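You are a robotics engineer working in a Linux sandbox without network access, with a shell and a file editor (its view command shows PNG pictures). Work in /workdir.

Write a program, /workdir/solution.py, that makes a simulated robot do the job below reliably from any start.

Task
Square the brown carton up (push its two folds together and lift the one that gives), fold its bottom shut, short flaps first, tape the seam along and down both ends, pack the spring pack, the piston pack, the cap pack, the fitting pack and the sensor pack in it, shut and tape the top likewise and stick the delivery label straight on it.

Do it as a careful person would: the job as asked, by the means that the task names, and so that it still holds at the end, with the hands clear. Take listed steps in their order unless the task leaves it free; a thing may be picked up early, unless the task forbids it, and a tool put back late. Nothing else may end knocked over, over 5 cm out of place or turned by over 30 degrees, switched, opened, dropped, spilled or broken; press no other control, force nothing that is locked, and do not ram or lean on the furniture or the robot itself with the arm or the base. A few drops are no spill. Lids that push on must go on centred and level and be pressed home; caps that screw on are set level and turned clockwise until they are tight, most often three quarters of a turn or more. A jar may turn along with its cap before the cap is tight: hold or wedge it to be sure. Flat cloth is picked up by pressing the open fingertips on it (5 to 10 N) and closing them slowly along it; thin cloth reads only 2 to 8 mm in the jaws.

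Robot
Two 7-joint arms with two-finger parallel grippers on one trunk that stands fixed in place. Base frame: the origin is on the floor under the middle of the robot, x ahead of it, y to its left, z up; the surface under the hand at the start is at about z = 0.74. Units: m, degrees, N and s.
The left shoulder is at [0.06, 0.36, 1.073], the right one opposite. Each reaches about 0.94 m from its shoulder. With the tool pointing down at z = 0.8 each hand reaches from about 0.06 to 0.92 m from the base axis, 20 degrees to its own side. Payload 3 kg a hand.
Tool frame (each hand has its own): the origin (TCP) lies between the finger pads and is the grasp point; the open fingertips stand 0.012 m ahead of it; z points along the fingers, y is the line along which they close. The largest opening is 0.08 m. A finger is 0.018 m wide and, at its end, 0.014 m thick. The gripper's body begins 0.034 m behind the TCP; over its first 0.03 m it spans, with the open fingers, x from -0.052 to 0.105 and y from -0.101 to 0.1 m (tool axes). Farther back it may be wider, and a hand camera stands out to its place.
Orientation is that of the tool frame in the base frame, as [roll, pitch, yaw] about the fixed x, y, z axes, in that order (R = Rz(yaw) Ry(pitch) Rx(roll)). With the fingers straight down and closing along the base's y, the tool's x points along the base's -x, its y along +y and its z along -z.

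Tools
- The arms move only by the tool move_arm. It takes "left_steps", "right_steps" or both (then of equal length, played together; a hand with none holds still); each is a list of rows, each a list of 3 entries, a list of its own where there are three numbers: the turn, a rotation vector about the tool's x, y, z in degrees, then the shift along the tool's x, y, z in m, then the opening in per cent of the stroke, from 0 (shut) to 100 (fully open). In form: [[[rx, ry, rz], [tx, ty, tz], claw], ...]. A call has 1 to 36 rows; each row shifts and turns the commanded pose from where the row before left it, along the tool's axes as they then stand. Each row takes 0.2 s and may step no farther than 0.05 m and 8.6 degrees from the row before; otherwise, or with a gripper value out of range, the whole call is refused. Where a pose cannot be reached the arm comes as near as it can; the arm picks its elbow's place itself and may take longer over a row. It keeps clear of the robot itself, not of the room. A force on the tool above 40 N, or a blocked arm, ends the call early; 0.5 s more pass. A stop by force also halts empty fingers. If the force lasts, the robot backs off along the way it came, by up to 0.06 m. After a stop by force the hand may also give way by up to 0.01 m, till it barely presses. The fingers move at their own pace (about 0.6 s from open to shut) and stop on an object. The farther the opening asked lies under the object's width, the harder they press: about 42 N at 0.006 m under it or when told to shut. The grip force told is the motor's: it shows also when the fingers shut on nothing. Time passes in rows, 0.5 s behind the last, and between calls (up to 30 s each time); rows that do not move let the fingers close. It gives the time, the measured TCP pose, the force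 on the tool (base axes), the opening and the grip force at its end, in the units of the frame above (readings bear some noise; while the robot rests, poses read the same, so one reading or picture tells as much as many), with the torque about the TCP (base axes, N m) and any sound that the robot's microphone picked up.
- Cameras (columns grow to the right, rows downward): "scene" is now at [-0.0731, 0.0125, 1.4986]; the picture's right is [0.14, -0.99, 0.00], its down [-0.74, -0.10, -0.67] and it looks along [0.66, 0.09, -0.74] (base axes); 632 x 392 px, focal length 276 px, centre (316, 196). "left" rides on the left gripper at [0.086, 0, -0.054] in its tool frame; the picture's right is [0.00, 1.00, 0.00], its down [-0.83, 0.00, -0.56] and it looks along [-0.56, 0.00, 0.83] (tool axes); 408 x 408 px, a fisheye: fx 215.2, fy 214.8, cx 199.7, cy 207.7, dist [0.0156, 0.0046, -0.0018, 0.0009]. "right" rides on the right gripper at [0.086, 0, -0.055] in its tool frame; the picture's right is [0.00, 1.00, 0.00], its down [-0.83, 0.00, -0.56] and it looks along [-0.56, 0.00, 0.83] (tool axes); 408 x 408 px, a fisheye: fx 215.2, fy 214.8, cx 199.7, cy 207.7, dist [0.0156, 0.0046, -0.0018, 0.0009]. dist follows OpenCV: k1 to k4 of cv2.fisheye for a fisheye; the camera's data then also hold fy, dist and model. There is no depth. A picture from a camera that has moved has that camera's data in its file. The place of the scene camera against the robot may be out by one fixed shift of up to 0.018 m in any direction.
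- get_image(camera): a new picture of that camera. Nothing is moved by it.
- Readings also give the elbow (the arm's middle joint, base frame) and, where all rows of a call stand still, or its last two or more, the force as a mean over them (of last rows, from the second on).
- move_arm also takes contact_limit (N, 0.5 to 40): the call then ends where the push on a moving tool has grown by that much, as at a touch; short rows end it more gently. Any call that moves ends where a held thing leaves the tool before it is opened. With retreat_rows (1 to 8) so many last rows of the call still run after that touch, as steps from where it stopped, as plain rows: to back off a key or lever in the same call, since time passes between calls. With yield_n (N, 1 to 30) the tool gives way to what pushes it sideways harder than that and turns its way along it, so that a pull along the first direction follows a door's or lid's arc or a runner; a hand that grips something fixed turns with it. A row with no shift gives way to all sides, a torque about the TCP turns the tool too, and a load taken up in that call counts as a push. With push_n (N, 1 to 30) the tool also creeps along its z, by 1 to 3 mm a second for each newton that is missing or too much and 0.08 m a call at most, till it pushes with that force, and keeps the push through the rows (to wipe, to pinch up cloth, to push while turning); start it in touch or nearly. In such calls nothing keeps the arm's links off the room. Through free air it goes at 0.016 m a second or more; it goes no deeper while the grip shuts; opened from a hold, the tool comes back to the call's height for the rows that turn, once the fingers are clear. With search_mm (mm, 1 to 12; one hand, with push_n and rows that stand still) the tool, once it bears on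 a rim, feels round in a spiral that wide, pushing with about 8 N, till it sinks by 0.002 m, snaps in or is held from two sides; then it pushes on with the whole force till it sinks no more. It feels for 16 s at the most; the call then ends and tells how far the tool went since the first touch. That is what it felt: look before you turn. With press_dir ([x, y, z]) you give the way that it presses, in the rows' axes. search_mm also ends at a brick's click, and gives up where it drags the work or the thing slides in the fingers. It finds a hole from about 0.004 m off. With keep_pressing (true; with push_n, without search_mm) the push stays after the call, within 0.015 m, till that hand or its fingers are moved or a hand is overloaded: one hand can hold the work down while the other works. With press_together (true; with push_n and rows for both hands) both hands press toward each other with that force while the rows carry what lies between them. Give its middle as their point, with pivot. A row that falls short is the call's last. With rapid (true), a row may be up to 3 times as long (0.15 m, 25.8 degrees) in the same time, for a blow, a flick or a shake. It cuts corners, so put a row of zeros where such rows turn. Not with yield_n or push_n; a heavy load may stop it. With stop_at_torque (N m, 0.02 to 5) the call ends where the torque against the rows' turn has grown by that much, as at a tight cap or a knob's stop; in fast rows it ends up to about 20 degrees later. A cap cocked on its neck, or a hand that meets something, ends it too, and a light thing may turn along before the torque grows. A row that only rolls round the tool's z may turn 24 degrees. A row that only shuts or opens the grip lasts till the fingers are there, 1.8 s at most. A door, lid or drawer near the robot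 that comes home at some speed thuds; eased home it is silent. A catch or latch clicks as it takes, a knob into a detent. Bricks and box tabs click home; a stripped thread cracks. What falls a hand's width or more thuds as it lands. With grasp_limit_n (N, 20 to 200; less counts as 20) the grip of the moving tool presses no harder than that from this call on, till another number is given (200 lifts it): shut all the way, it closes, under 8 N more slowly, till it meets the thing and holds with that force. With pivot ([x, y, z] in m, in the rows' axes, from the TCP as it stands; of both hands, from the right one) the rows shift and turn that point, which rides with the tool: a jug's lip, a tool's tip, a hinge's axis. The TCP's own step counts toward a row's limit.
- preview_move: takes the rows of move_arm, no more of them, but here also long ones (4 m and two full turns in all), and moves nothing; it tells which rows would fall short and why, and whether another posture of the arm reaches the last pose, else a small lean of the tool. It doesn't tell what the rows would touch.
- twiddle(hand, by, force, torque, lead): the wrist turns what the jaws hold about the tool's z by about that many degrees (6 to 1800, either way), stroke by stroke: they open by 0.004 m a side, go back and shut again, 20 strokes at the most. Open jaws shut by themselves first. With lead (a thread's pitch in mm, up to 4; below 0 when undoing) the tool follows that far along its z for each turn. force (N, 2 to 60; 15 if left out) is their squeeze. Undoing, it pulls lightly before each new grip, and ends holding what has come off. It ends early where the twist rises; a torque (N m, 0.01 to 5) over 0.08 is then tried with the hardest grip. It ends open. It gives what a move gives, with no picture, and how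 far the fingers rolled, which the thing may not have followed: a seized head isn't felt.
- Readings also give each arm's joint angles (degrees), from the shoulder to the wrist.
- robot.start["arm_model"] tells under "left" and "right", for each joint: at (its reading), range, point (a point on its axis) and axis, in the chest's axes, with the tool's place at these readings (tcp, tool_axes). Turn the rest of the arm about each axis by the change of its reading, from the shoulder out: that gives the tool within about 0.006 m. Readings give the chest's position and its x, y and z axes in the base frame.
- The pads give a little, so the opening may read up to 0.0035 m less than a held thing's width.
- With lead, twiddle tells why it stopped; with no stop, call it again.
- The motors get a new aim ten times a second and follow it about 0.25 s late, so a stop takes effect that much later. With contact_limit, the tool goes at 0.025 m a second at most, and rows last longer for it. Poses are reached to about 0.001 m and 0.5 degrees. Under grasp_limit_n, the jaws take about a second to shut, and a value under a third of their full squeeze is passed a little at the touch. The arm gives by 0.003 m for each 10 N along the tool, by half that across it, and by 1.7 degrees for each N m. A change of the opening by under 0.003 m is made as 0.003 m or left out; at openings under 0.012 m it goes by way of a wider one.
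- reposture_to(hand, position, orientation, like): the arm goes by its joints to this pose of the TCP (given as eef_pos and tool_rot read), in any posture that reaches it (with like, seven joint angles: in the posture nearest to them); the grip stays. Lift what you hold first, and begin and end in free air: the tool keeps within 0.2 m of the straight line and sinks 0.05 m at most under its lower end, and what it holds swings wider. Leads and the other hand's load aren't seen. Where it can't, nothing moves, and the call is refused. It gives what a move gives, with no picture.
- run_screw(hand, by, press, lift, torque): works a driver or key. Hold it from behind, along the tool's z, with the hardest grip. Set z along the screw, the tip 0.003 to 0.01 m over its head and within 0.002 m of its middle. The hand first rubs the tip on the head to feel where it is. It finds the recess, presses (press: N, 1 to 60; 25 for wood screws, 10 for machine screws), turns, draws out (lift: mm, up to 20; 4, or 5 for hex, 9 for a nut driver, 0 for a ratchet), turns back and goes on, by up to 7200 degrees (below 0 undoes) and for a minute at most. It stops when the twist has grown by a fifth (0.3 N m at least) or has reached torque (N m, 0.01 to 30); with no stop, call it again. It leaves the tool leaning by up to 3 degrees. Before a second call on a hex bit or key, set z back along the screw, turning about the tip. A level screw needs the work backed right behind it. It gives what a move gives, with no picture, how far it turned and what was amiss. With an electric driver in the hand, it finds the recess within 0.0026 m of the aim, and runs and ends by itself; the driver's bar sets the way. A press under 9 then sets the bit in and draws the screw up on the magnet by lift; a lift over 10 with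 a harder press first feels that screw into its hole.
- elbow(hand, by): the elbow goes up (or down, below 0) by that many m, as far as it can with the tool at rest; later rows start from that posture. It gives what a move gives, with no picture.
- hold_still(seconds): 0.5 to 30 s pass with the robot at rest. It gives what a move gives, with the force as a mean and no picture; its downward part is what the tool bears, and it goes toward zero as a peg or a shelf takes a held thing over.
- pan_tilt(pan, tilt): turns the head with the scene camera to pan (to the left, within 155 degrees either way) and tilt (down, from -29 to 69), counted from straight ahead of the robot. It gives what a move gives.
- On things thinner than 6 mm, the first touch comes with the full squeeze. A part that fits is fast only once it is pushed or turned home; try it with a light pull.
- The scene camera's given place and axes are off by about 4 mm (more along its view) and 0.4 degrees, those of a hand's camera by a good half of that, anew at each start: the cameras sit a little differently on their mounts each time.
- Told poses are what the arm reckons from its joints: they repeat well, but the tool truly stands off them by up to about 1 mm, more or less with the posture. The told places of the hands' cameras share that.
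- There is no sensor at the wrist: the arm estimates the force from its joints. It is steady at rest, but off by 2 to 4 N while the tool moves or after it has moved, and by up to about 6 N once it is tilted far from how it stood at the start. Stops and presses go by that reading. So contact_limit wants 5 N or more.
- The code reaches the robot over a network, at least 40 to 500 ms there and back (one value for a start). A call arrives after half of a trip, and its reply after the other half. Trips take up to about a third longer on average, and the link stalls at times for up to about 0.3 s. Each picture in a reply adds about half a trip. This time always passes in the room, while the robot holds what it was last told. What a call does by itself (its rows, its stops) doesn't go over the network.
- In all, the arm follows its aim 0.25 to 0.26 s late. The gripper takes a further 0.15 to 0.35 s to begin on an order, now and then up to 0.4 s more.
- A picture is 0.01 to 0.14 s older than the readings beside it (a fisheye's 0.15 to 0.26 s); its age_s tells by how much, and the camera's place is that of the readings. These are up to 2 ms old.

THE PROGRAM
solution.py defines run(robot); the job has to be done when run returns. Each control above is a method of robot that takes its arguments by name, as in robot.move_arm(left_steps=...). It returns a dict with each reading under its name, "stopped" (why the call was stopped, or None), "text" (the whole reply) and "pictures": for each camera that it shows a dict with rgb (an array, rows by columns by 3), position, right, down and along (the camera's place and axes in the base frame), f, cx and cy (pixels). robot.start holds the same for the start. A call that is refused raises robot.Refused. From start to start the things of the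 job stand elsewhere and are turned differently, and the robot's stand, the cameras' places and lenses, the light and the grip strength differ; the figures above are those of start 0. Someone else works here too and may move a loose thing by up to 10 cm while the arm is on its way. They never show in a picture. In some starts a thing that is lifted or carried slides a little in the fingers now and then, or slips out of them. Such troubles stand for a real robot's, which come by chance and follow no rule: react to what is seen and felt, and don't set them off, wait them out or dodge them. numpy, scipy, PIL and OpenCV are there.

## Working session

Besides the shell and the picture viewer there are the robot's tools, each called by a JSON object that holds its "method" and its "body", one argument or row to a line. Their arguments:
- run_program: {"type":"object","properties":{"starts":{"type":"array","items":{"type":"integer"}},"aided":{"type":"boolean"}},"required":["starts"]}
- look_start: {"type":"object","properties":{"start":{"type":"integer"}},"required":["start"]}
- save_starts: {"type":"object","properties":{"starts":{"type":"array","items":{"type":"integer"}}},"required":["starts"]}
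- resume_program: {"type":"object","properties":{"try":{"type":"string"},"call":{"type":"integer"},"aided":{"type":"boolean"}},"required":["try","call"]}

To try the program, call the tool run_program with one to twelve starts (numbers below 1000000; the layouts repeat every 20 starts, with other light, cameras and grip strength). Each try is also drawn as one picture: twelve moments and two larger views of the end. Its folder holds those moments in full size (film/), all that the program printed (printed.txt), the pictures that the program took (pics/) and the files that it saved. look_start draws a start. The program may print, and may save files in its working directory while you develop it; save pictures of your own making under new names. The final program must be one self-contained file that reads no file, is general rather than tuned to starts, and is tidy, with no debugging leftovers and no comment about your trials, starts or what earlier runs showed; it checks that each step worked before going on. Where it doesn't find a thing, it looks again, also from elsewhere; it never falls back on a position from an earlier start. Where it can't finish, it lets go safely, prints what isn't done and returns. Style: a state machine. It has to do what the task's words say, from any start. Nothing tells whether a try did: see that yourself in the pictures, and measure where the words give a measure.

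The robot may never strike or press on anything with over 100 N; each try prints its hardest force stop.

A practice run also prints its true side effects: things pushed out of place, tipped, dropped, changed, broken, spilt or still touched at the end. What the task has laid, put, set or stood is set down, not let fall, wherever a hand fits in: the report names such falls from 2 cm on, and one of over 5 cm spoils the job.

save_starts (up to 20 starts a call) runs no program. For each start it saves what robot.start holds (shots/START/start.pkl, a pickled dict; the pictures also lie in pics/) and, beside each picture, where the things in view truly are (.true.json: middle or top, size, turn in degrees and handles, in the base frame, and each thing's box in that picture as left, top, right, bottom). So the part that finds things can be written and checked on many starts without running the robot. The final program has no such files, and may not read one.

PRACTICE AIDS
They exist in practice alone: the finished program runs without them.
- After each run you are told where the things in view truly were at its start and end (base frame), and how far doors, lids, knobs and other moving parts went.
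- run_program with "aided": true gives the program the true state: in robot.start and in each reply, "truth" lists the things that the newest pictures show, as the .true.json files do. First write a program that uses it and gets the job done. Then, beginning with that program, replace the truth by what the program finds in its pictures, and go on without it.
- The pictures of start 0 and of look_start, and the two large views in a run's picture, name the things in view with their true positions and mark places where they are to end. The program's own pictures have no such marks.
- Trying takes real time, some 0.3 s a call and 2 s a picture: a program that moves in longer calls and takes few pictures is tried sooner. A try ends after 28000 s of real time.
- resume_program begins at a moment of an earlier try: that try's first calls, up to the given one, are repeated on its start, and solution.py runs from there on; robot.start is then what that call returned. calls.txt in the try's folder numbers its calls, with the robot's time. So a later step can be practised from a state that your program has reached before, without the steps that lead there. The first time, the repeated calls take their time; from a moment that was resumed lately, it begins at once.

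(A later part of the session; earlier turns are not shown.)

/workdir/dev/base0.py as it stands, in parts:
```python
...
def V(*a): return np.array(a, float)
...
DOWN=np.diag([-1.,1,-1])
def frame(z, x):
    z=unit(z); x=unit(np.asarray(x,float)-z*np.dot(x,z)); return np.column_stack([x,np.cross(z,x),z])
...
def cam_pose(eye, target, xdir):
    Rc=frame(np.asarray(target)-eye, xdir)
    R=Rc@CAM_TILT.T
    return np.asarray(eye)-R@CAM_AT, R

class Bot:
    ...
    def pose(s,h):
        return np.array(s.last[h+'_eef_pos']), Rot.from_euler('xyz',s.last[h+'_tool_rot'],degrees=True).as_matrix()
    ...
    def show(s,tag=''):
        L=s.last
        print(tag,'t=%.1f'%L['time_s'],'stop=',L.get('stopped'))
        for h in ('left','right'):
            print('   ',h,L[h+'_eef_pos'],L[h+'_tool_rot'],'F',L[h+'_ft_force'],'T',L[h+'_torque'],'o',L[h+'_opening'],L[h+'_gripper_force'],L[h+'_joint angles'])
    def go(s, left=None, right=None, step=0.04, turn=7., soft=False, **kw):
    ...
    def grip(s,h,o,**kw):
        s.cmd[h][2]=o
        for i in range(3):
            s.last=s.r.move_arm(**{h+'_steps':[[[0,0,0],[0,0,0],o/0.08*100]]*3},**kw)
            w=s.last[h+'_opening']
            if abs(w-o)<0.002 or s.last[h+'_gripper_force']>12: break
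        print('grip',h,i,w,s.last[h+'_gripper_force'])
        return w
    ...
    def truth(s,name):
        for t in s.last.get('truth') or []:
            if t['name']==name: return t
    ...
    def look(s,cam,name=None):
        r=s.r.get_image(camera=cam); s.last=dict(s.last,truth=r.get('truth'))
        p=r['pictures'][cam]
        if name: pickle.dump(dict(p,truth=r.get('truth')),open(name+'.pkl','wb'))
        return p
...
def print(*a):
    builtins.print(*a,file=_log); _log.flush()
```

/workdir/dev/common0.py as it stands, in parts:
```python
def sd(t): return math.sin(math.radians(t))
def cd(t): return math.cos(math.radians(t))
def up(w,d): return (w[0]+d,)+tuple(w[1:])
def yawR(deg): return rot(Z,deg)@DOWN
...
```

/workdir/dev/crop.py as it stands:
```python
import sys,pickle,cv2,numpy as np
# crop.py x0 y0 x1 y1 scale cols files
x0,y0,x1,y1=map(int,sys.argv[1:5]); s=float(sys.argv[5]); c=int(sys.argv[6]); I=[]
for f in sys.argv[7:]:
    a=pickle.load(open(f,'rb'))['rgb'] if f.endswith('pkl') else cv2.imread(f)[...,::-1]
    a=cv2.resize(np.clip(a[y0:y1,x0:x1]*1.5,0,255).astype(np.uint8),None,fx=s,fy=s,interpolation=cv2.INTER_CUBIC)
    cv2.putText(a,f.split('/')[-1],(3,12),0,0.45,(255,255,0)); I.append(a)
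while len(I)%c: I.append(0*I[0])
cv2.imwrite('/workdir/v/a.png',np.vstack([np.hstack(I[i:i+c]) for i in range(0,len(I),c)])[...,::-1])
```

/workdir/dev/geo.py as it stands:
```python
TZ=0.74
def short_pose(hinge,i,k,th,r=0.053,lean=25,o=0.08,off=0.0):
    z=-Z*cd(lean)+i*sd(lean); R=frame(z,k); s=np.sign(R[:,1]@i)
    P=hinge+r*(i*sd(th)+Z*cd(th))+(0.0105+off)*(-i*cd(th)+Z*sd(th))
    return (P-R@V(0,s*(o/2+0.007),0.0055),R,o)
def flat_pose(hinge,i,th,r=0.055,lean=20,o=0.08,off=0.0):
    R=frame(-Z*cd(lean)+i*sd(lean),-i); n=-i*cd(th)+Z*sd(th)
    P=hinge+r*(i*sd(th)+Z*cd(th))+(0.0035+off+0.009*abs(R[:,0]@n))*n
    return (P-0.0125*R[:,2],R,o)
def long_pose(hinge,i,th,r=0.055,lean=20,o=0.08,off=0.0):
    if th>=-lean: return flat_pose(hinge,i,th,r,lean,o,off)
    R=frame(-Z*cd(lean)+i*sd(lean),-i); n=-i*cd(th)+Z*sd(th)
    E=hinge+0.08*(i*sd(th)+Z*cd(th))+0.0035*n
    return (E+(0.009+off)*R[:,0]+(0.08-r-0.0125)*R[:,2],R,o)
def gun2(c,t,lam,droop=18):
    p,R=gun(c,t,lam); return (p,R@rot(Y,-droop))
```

```bash
cd /workdir; d=$(./last); cat $d/log.txt | sed "s/'box[^]]*\]//g; s/'name': //g" | grep -v "^out\|^grip"| cut -c1-350; rm v/a.png; python3 dev/crop.py 0 0 408 392 1.2 3 $d/s[567].pkl; tail -1 $d/calls.txt
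```

```text
spring pack [0.488, 0.286, 0.756] 34.0 0
spring pack down t=408.9  l p [0.577, -0.1711, 0.7885] F [0.9, 2.0, 0.1] T [-0.23, 0.29, -0.13] o 0.0442 
     [56.2, 64.6, -28.8, 66.8, 66.1, 72.8, 109.3]
piston pack [0.58, 0.36, 0.755] 0.0 0
piston pack down t=431.6  l p [0.5908, -0.1703, 0.7867] F [0.9, 1.5, 0.7] T [-0.04, 0.31, 0.07] o 0.0496 
     [68.8, 69.4, -46.9, 71.0, 80.7, 71.4, 103.1]
cap pack [0.629, 0.245, 0.761] 54.0 0
cap pack down t=452.7  l p [0.6349, -0.1651, 0.809] F [0.6, 1.2, 1.1] T [0.03, 0.21, -0.35] o 0.0448 
     [73.0, 68.6, -49.8, 74.4, 79.5, 55.6, 98.0]
fitting pack [0.634, 0.141, 0.755] 30.0 0
OFF left 0.0175 4.4 time_s: 464.9 | left_eef_pos: [0.6378, 0.1397, 0.784] | left_tool_rot: [-178.4, -17.9, -150.4] | left_ft_force: [-11.3, 1.3, 33.7] | left_torque: [0.66, -2.14, 0.2] | left_opening: 0.0797 | left_gripper_force: 0.1 | left_joint angles: [57.9, 56.8, -48.8, 96.6, 59.8, 69.3, 13.6] | left_elbow: [0.2687, 0.144, 1.2008] | right_eef_p
OFF left 0.0121 4.3 time_s: 473.8 | left_eef_pos: [0.6372, -0.1661, 0.8289] | left_tool_rot: [-175.4, -21.4, -86.1] | left_ft_force: [0.7, 0.7, 0.1] | left_torque: [0.1, 0.22, -0.2] | left_opening: 0.0 | left_gripper_force: 17.1 | left_joint angles: [75.3, 66.6, -50.7, 76.9, 77.5, 51.8, 97.9] | left_elbow: [0.201, 0.076, 1.15] | right_eef_pos: [0.5
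fitting pack down t=473.8  l p [0.6372, -0.1661, 0.8289] F [0.7, 0.7, 0.1] T [0.1, 0.22, -0.2] o 0.0 
     [75.3, 66.6, -50.7, 76.9, 77.5, 51.8, 97.9]
OFF left 0.018 4.2 time_s: 478.1 | left_eef_pos: [0.6065, -0.1704, 1.0304] | left_tool_rot: [-175.5, -21.4, -86.0] | left_ft_force: [1.3, 1.1, -1.0] | left_torque: [-0.09, 0.19, -0.4] | left_opening: 0.0515 | left_gripper_force: 0.1 | left_joint angles: [85.8, 50.2, -63.9, 82.4, 65.2, 63.8, 106.9] | left_elbow: [0.1529, 0.0998, 1.2469] | right_eef_
OFF left 0.0187 4.6 time_s: 481.5 | left_eef_pos: [0.5353, 0.1545, 1.0302] | left_tool_rot: [179.1, 4.5, 179.9] | left_ft_force: [0.9, 1.3, -1.0] | left_torque: [-0.1, 0.16, -0.32] | left_opening: 0.0797 | left_gripper_force: 0.0 | left_joint angles: [122.8, 21.8, -102.1, 130.0, 23.9, 53.1, 6.3] | left_elbow: [0.073, 0.2311, 1.373] | right_eef_pos:
sensor pack [0.735, 0.003, 0.758] -82.0 0
OFF left 0.0268 4.2 time_s: 486.3 | left_eef_pos: [0.7367, 0.0006, 0.8396] | left_tool_rot: [-175.9, -8.8, -82.2] | left_ft_force: [1.2, 0.8, 6.6] | left_torque: [-0.45, 0.35, -0.14] | left_opening: 0.0794 | left_gripper_force: 0.2 | left_joint angles: [61.7, 67.2, -53.8, 73.6, 63.7, 60.1, 97.6] | left_elbow: [0.2662, 0.1182, 1.151] | right_eef_pos
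OFF left 0.0244 4.1 time_s: 487.6 | left_eef_pos: [0.7385, 0.0013, 0.7971] | left_tool_rot: [-175.9, -7.9, -82.4] | left_ft_force: [-1.0, 0.4, 2.7] | left_torque: [-0.08, 0.29, -0.08] | left_opening: 0.0797 | left_gripper_force: 0.0 | left_joint angles: [60.3, 71.9, -52.6, 70.8, 65.5, 58.4, 97.5] | left_elbow: [0.2731, 0.1181, 1.1241] | right_eef_p
sensor pack down t=495.5  l p [0.594, -0.1713, 0.8344] F [-0.8, 0.7, 1.1] T [0.02, 0.11, -0.17] o 0.0 
     [72.8, 62.2, -47.2, 77.7, 74.9, 64.2, 102.8]
OFF left 0.0184 4.4 time_s: 499.8 | left_eef_pos: [0.5889, -0.173, 1.0297] | left_tool_rot: [168.6, -21.2, -80.1] | left_ft_force: [1.1, 0.9, 1.0] | left_torque: [-0.05, 0.34, -0.17] | left_opening: 0.0502 | left_gripper_force: 0.0 | left_joint angles: [76.8, 48.0, -56.1, 75.7, 64.1, 76.9, 112.8] | left_elbow: [0.188, 0.117, 1.2499] | right_eef_pos
OFF left 0.0627 54.4 time_s: 502.5 | left_eef_pos: [0.6152, -0.1599, 1.0017] | left_tool_rot: [173.1, -28.3, -134.4] | left_ft_force: [0.3, 0.8, 0.8] | left_torque: [-0.01, 0.23, -0.11] | left_opening: 0.0502 | left_gripper_force: 0.2 | left_joint angles: [45.2, 68.1, -38.0, 26.4, 60.7, 104.3, 76.5] | left_elbow: [0.3199, 0.171, 1.1312] | left hand
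spring pack -0.1 -0.027 0.763 87.0 0 [0.747, 0.779]
piston pack -0.05 -0.035 0.761 87.0 7 [0.743, 0.779]
cap pack -0.002 -0.059 0.765 88.0 0 [0.743, 0.786]
fitting pack 0.053 0.267 0.755 26.0 0 [0.74, 0.77]
sensor pack 0.13 0.142 0.758 -82.0 0 [0.74, 0.776]
{'brown carton inside', 'top': [0.609, -0.178, 0.748], 'size': [0.228, 0.148], 'yaw': 177.0}
OFF left 0.3296 54.3 time_s: 506.4 | left_eef_pos: [0.3844, 0.0425, 1.0065] | left_tool_rot: [170.2, 26.6, -130.6] | left_ft_force: [0.1, -0.4, -0.7] | left_torque: [-0.04, 0.04, -0.14] | left_opening: 0.08 | left_gripper_force: 0.0 | left_joint angles: [144.1, 36.9, -96.7, 131.7, 11.6, 66.1, 87.6] | left_elbow: [-0.0389, 0.187, 1.3319] | right_eef
OFF left 0.3931 66.4 time_s: 509.7 | left_eef_pos: [0.3487, 0.0995, 0.983] | left_tool_rot: [169.6, 33.0, 151.7] | left_ft_force: [1.1, 0.4, 0.7] | left_torque: [0.03, 0.15, -0.03] | left_opening: 0.08 | left_gripper_force: 0.0 | left_joint angles: [163.7, 98.8, -95.9, 164.4, 93.0, 66.2, -26.6] | left_elbow: [-0.218, 0.1929, 1.0332] | left hand out
{'delivery label', 'centre': [0.75, 0.157, 0.815], 'size': [0.076, 0.114, 0.0], 'yaw': -95.0, 'tilt': 0, 'foot_top_z': [0.814, 0.816]} None
OFF left 0.2555 27.0 time_s: 511.3 | left_eef_pos: [0.3431, 0.0524, 1.0234] | left_tool_rot: [174.6, 26.5, 178.7] | left_ft_force: [1.0, -0.2, 1.6] | left_torque: [0.05, 0.11, -0.3] | left_opening: 0.08 | left_gripper_force: 0.2 | left_joint angles: [156.9, 86.8, -106.1, 150.1, 66.5, 69.3, 6.8] | left_elbow: [-0.198, 0.164, 1.1139] | left hand out 
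real 196.07484030723572
286 511.4 s get_image
```

View /workdir/v/a.png

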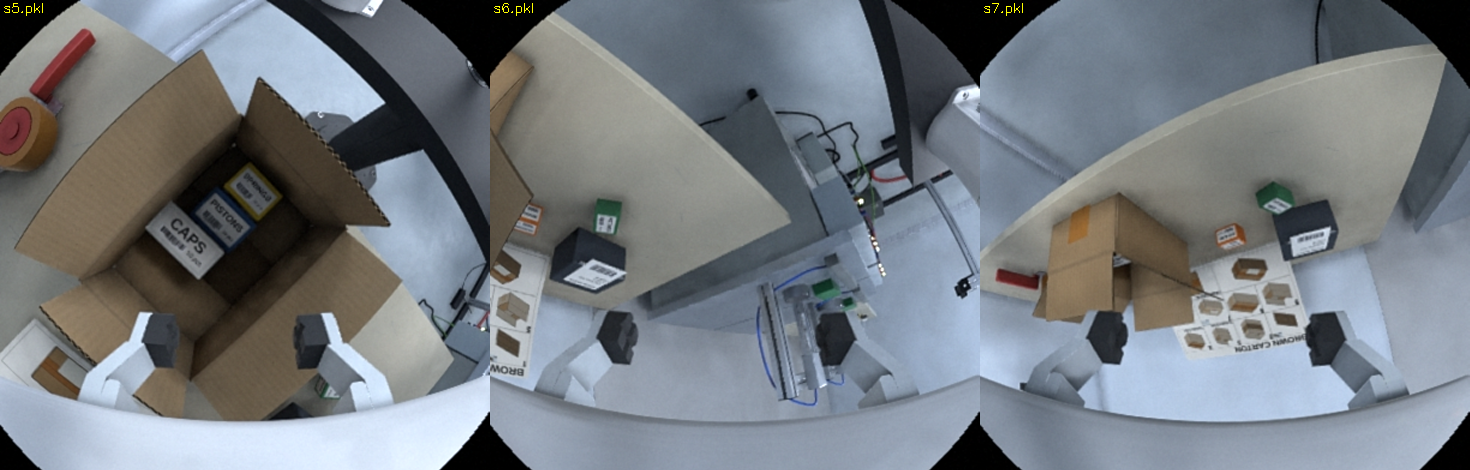

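```bash
cd /workdir
cat > dev/ex21.py <<'E'
def tail(b): t=b.last['text']; print('   TEXT',t[t.find('left_elbow'):].replace('\n',' | ')[-900:]); print(list(b.last.keys()))
def lab(b,tag): t=b.truth('delivery label'); print(tag,'t=%.1f'%b.last['time_s'],b.last['stopped'],b.last['left_eef_pos'],b.last['left_ft_force'],b.last['left_opening'],t and (t['centre'],t['yaw'],t['tilt'],t['foot_top_z']))
def main(robot):
    b=Bot(robot)
    b.go(right=(V(1.0,-0.19,1.15),DOWN)); tail(b); b.cmd['right'][:2]=b.pose('right')
    b.go(right=(V(0.55,-0.3,1.05),DOWN)); tail(b)
    R=yawR(-88); p=V(0.558,0.215,0.787); q=V(0.5,0.39,0.789)
    b.go(left=[(p+0.1*Z,R,0.07),(p+0.02*Z,R),(p,R)]); b.grip('left',0,grasp_limit_n=25)
    b.go(left=[(p+0.08*Z,R),(q+0.08*Z,R),(q+0.01*Z,R),(q,R)]); b.grip('left',0.07); b.go(left=(q+0.15*Z,R))
    E=V(0.632,0.215,0.815); f=X; al=45
    R=frame(f*cd(al)-Z*sd(al),Y); n=f*sd(al)+Z*cd(al)
    def low(dx,dz,o): return (E+dx*f+dz*Z+o/2*n-0.0125*R[:,2],R,o)
    def see(name):
        b.look('left',name+'l'); b.look('right',name+'r')
    b.go(left=[up(low(-0.04,-0.01,0.04),-0.04*R[:,2]+0.05*Z),low(-0.04,-0.01,0.04)],right=[(V(0.6,-0.15,1.0),yawR(60)),cam_pose(E+V(0,-0.2,0.09),E+0.02*X,-Y+Z*-1)]); see('s0'); lab(b,'before'); b.show()
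    b.go(left=low(-0.006,-0.012,0.04),step=0.01); lab(b,'under')
    b.go(left=low(-0.006,0.001,0.04),step=0.005); see('s1'); lab(b,'lifted')
    b.go(left=[low(-0.006,0.001,o) for o in (0.03,0.02,0.01,0.0,0.0,0.0,0.0,0.0)],grasp_limit_n=20); see('s2'); lab(b,'shut')
    for i,(dx,dz) in enumerate(((-0.012,0.012),(-0.03,0.035),(-0.06,0.07),(-0.1,0.11))):
        b.go(left=low(dx,dz,0),step=0.008); see('s%d'%(3+i)); lab(b,'pull')
E
cat dev/base0.py dev/common0.py dev/geo.py dev/ex21.py > solution.py
```

```text
(no output)
```

{"method": "run_program", "body": {
  "starts": [0],
  "aided": true
}}

```text
start 0: the program ran to its end; ended at 11 s after 4 calls; force stops 1, the hardest at 40 N; side effects: sp label is still touched; picture: runs/050_start0/film.png
truly, at the start (base frame, m): brown carton middle [0.575, -0.09, 0.742], turned -90.0 degrees; spring pack middle [0.46, 0.203, 0.756], turned -167.0 degrees; brown carton inside top [0.53, -0.09, 0.823], turned -90.0 degrees; piston pack middle [0.478, 0.272, 0.755], turned -2.0 degrees; cap pack middle [0.558, 0.215, 0.761], turned -88.0 degrees; fitting pack middle [0.587, 0.091, 0.755], turned -95.0 degrees; sensor pack middle [0.688, 0.087, 0.758], turned -177.0 degrees; delivery label middle [0.665, 0.215, 0.815], turned -90.0 degrees; brown carton back wall middle [0.575, -0.25, 0.751], turned to 178.0 degrees (shut 90.0, open 0.0); brown carton back bottom flap middle [0.484, -0.25, 0.751], turned to 0.0 degrees (shut 90.0, open 0.0); brown carton front bottom flap middle [0.484, -0.09, 0.742], turned to 0.0 degrees (shut 90.0, open 0.0); label feeder middle [0.691, 0.215, 0.777], turned -90.0 degrees; brown carton back top flap middle [0.666, -0.25, 0.751], turned to 0.0 degrees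 (shut 90.0, open 0.0); brown carton left bottom flap middle [0.488, -0.05, 0.748], turned to 0.0 degrees (shut 90.0, open 0.0); brown carton left wall middle [0.575, -0.05, 0.748], turned to 2.0 degrees (shut 90.0, open 0.0); brown carton front top flap middle [0.666, -0.09, 0.742], turned to 0.0 degrees (shut 90.0, open 0.0)
truly, at the end (base frame, m): brown carton middle [0.575, -0.09, 0.742], turned -90.0 degrees; spring pack middle [0.46, 0.203, 0.756], turned -167.0 degrees; brown carton inside top [0.53, -0.09, 0.823], turned -90.0 degrees; piston pack middle [0.478, 0.272, 0.755], turned -2.0 degrees; cap pack middle [0.558, 0.215, 0.761], turned -88.0 degrees; fitting pack middle [0.587, 0.091, 0.755], turned -95.0 degrees; sensor pack middle [0.688, 0.087, 0.758], turned -177.0 degrees; delivery label middle [0.665, 0.215, 0.815], turned -90.0 degrees; label feeder middle [0.691, 0.215, 0.777], turned -90.0 degrees; brown carton left wall middle [0.575, -0.05, 0.748], turned to 2.0 degrees (shut 90.0, open 0.0); brown carton left bottom flap middle [0.488, -0.05, 0.748], turned to 0.0 degrees (shut 90.0, open 0.0); brown carton left top flap middle [0.662, -0.05, 0.748], turned to 0.0 degrees (shut 90.0, open 0.0); brown carton back wall middle [0.575, -0.25, 0.751], turned to 178.0 degrees (shut 90.0, open 0.0); brown carton back bottom flap middle [0.484, -0.25, 0.751], turned to 0.0 degrees (shut 90.0, open 0.0); brown carton front bottom flap middle [0.484, -0.09, 0.742], turned to 0.0 degrees (shut 90.0, open 0.0); brown carton back top flap middle [0.666, -0.25, 0.751], turned to 0.0 degrees (shut 90.0, open 0.0)
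truly, parts that move: brown carton back wall turns from 90 (shut) to 0 (open) degrees: 178 at the start, 178 to 178 on the way, 178 at the end; brown carton back bottom flap turns from 90 (shut) to 0 (open) degrees: 0 at the start, 0 to 0 on the way, 0 at the end; brown carton front bottom flap turns from 90 (shut) to 0 (open) degrees: 0 at the start, 0 to 0 on the way, 0 at the end; brown carton back top flap turns from 90 (shut) to 0 (open) degrees: 0 at the start, 0 to 0 on the way, 0 at the end; brown carton left bottom flap turns from 90 (shut) to 0 (open) degrees: 0 at the start, 0 to 0 on the way, 0 at the end; brown carton left wall turns from 90 (shut) to 0 (open) degrees: 2 at the start, 2 to 2 on the way, 2 at the end; brown carton front top flap turns from 90 (shut) to 0 (open) degrees: 0 at the start, 0 to 0 on the way, 0 at the end; brown carton left top flap turns from 90 (shut) to 0 (open) degrees: 0 at the start, 0 to 0 on the way, 0 at the end
```

```bash
cd /workdir; d=$(./last); cat $d/log.txt | cut -c1-950; rm v/a.png; python3 dev/crop.py 60 60 350 330 1.2 4 $d/s?r.pkl $d/s[02346]l.pkl; tail -1 $d/calls.txt
```

```text
OFF right 0.1987 0.1 time_s: 2.8 | left_eef_pos: [0.5232, 0.2654, 1.0587] | left_tool_rot: [180.0, 0.0, 180.0] | left_ft_force: [0.2, -0.6, 0.2] | left_torque: [0.08, -0.16, 0.01] | left_opening: 0.08 | left_gripper_force: 0.0 | left_joint angles: [5.5, -12.0, 5.8, 133.9, 1.4, 58.0, 10.4] | left_elbow: [0.0739, 0.35, 1.3993] | right_eef_pos: [0.8056, -0.1894, 1.1091] | right_tool_rot: [179.9, 0.0, -180.0] | right_ft_force: [0.0, 0.1, 1.2] | 
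   TEXT left_elbow: [0.0739, 0.35, 1.3993] | right_eef_pos: [0.8056, -0.1894, 1.1091] | right_tool_rot: [179.9, 0.0, -180.0] | right_ft_force: [0.0, 0.1, 1.2] | right_torque: [0.17, -0.05, -0.02] | right_opening: 0.08 | right_gripper_force: 0.0 | right_joint angles: [12.3, 55.8, 2.0, 26.5, -1.6, 97.7, 13.2] | right_elbow: [0.3598, -0.2921, 1.182] | right hand out of reach, approached as far as the arm can: row 8 (row 8: the arm is stretched; short by 0.039 m and 0.0 degrees) | right joints allow a turn about the tool's z of: [110.0, -220.0] | chest position: [-0.0, 0.0002, 1.0731] | chest axes: [[1.0, 0.0, 0.0], [0.0, 1.0, 0.0], [0.0, 0.0, 1.0]] | head pan, tilt: [7.8, 47.9]
['stopped', 'text', 'time_s', 'left_eef_pos', 'left_tool_rot', 'left_ft_force', 'left_torque', 'left_opening', 'left_gripper_force', 'left_joint angles', 'left_elbow', 'right_eef_pos', 'right_tool_rot', 'right_ft_force', 'right_torque', 'right_opening', 'right_gripper_force', 'right_joint angles', 'right_elbow', 'right hand out of reach, approached as far as the arm can', "right joints allow a turn about the tool's z of", 'chest position', 'chest axes', 'head pan, tilt', 'truth', 'pictures']
   TEXT left_elbow: [0.0739, 0.35, 1.3993] | right_eef_pos: [0.5501, -0.2991, 1.0495] | right_tool_rot: [179.9, 0.2, -180.0] | right_ft_force: [0.1, 1.2, 0.1] | right_torque: [0.12, 0.15, -0.09] | right_opening: 0.08 | right_gripper_force: 0.2 | right_joint angles: [2.5, -7.9, 4.4, 131.0, 0.8, 56.7, 6.4] | right_elbow: [0.098, -0.352, 1.397] | right joints allow a turn about the tool's z of: [110.0, -210.0] | chest position: [0.0002, 0.0003, 1.0731] | chest axes: [[1.0, -0.0001, -0.0003], [0.0001, 1.0, -0.0001], [0.0003, 0.0001, 1.0]] | head pan, tilt: [7.8, 47.9]
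['stopped', 'text', 'time_s', 'left_eef_pos', 'left_tool_rot', 'left_ft_force', 'left_torque', 'left_opening', 'left_gripper_force', 'left_joint angles', 'left_elbow', 'right_eef_pos', 'right_tool_rot', 'right_ft_force', 'right_torque', 'right_opening', 'right_gripper_force', 'right_joint angles', 'right_elbow', "right joints allow a turn about the tool's z of", 'chest position', 'chest axes', 'head pan, tilt', 'truth', 'pictures']
STOP t=10.0 stop= stopped in row 16 (left hand): the force on the tool passed its limit at 40 N (the readings are from after the stop); the commanded pose is now the measured one
    left [0.5579, 0.2148, 0.8089] [179.7, 0.1, 91.8] F [-0.8, -0.8, 2.3] T [-0.02, -0.1, 0.16] o 0.0697 0.0 [9.2, 22.9, 6.3, 133.3, -6.1, 23.8, -67.6]
    right [0.5503, -0.2994, 1.0506] [180.0, 0.0, 180.0] F [-0.6, 0.2, 1.1] T [0.12, -0.01, -0.1] o 0.08 0.0 [2.5, -7.8, 4.4, 130.7, 0.7, 57.0, 6.5]
STOP t=10.0 stopped in row 16 (left hand): the force on the tool passed  FL [-0.8, -0.8, 2.3] FR [-0.6, 0.2, 1.1] C=[0.575, -0.09, 0.742] yaw -90 tilt 0 left_wall=2
Traceback (most recent call last):
  File "solution.py", line 116, in run
    try: main(robot)
         ~~~~^^^^^^^
  File "solution.py", line 156, in main
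    b.go(left=[(p+0.1*Z,R,0.07),(p+0.02*Z,R),(p,R)]); b.grip('left',0,grasp_limit_n=25)
    ~~~~^^^^^^^^^^^^^^^^^^^^^^^^^^^^^^^^^^^^^^^^^^^^
  File "solution.py", line 63, in go
    s.show('STOP'); s.angles('STOP'); s.look('scene','sstop'); raise RuntimeError(s.last['stopped'])
                                                               ^^^^^^^^^^^^^^^^^^^^^^^^^^^^^^^^^^^^^
RuntimeError: stopped in row 16 (left hand): the force on the tool passed its limit at 40 N (the readings are from after the stop); the commanded pose is now the measured one

real 15.69224500656128
4 10.4 s get_imageTraceback (most recent call last):
  File "/workdir/dev/crop.py", line 5, in <module>
    a=pickle.load(open(f,'rb'))['rgb'] if f.endswith('pkl') else cv2.imread(f)[...,::-1]
                  ~~~~^^^^^^^^
FileNotFoundError: [Errno 2] No such file or directory: '/workdir/runs/050_start0/s?r.pkl'
```

View /workdir/v/a.png

```text
The path /workdir/v/a.png does not exist. Please provide a valid path.
```

```bash
cd /workdir; ls dev; ls
```

```text
base0.py
cam.py
coll.py
common0.py
crop.py
ex1.py
ex10.py
ex11.py
ex12.py
ex13.py
ex14.py
ex15.py
ex16.py
ex17.py
ex18.py
ex19.py
ex2.py
ex20.py
ex21.py
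ex3.py
ex4.py
ex5.py
ex6.py
ex7.py
ex8.py
ex9.py
geo.py
kin.py
mont.py
dev
last
pics
runs
shots
solution.py
start0
v
```

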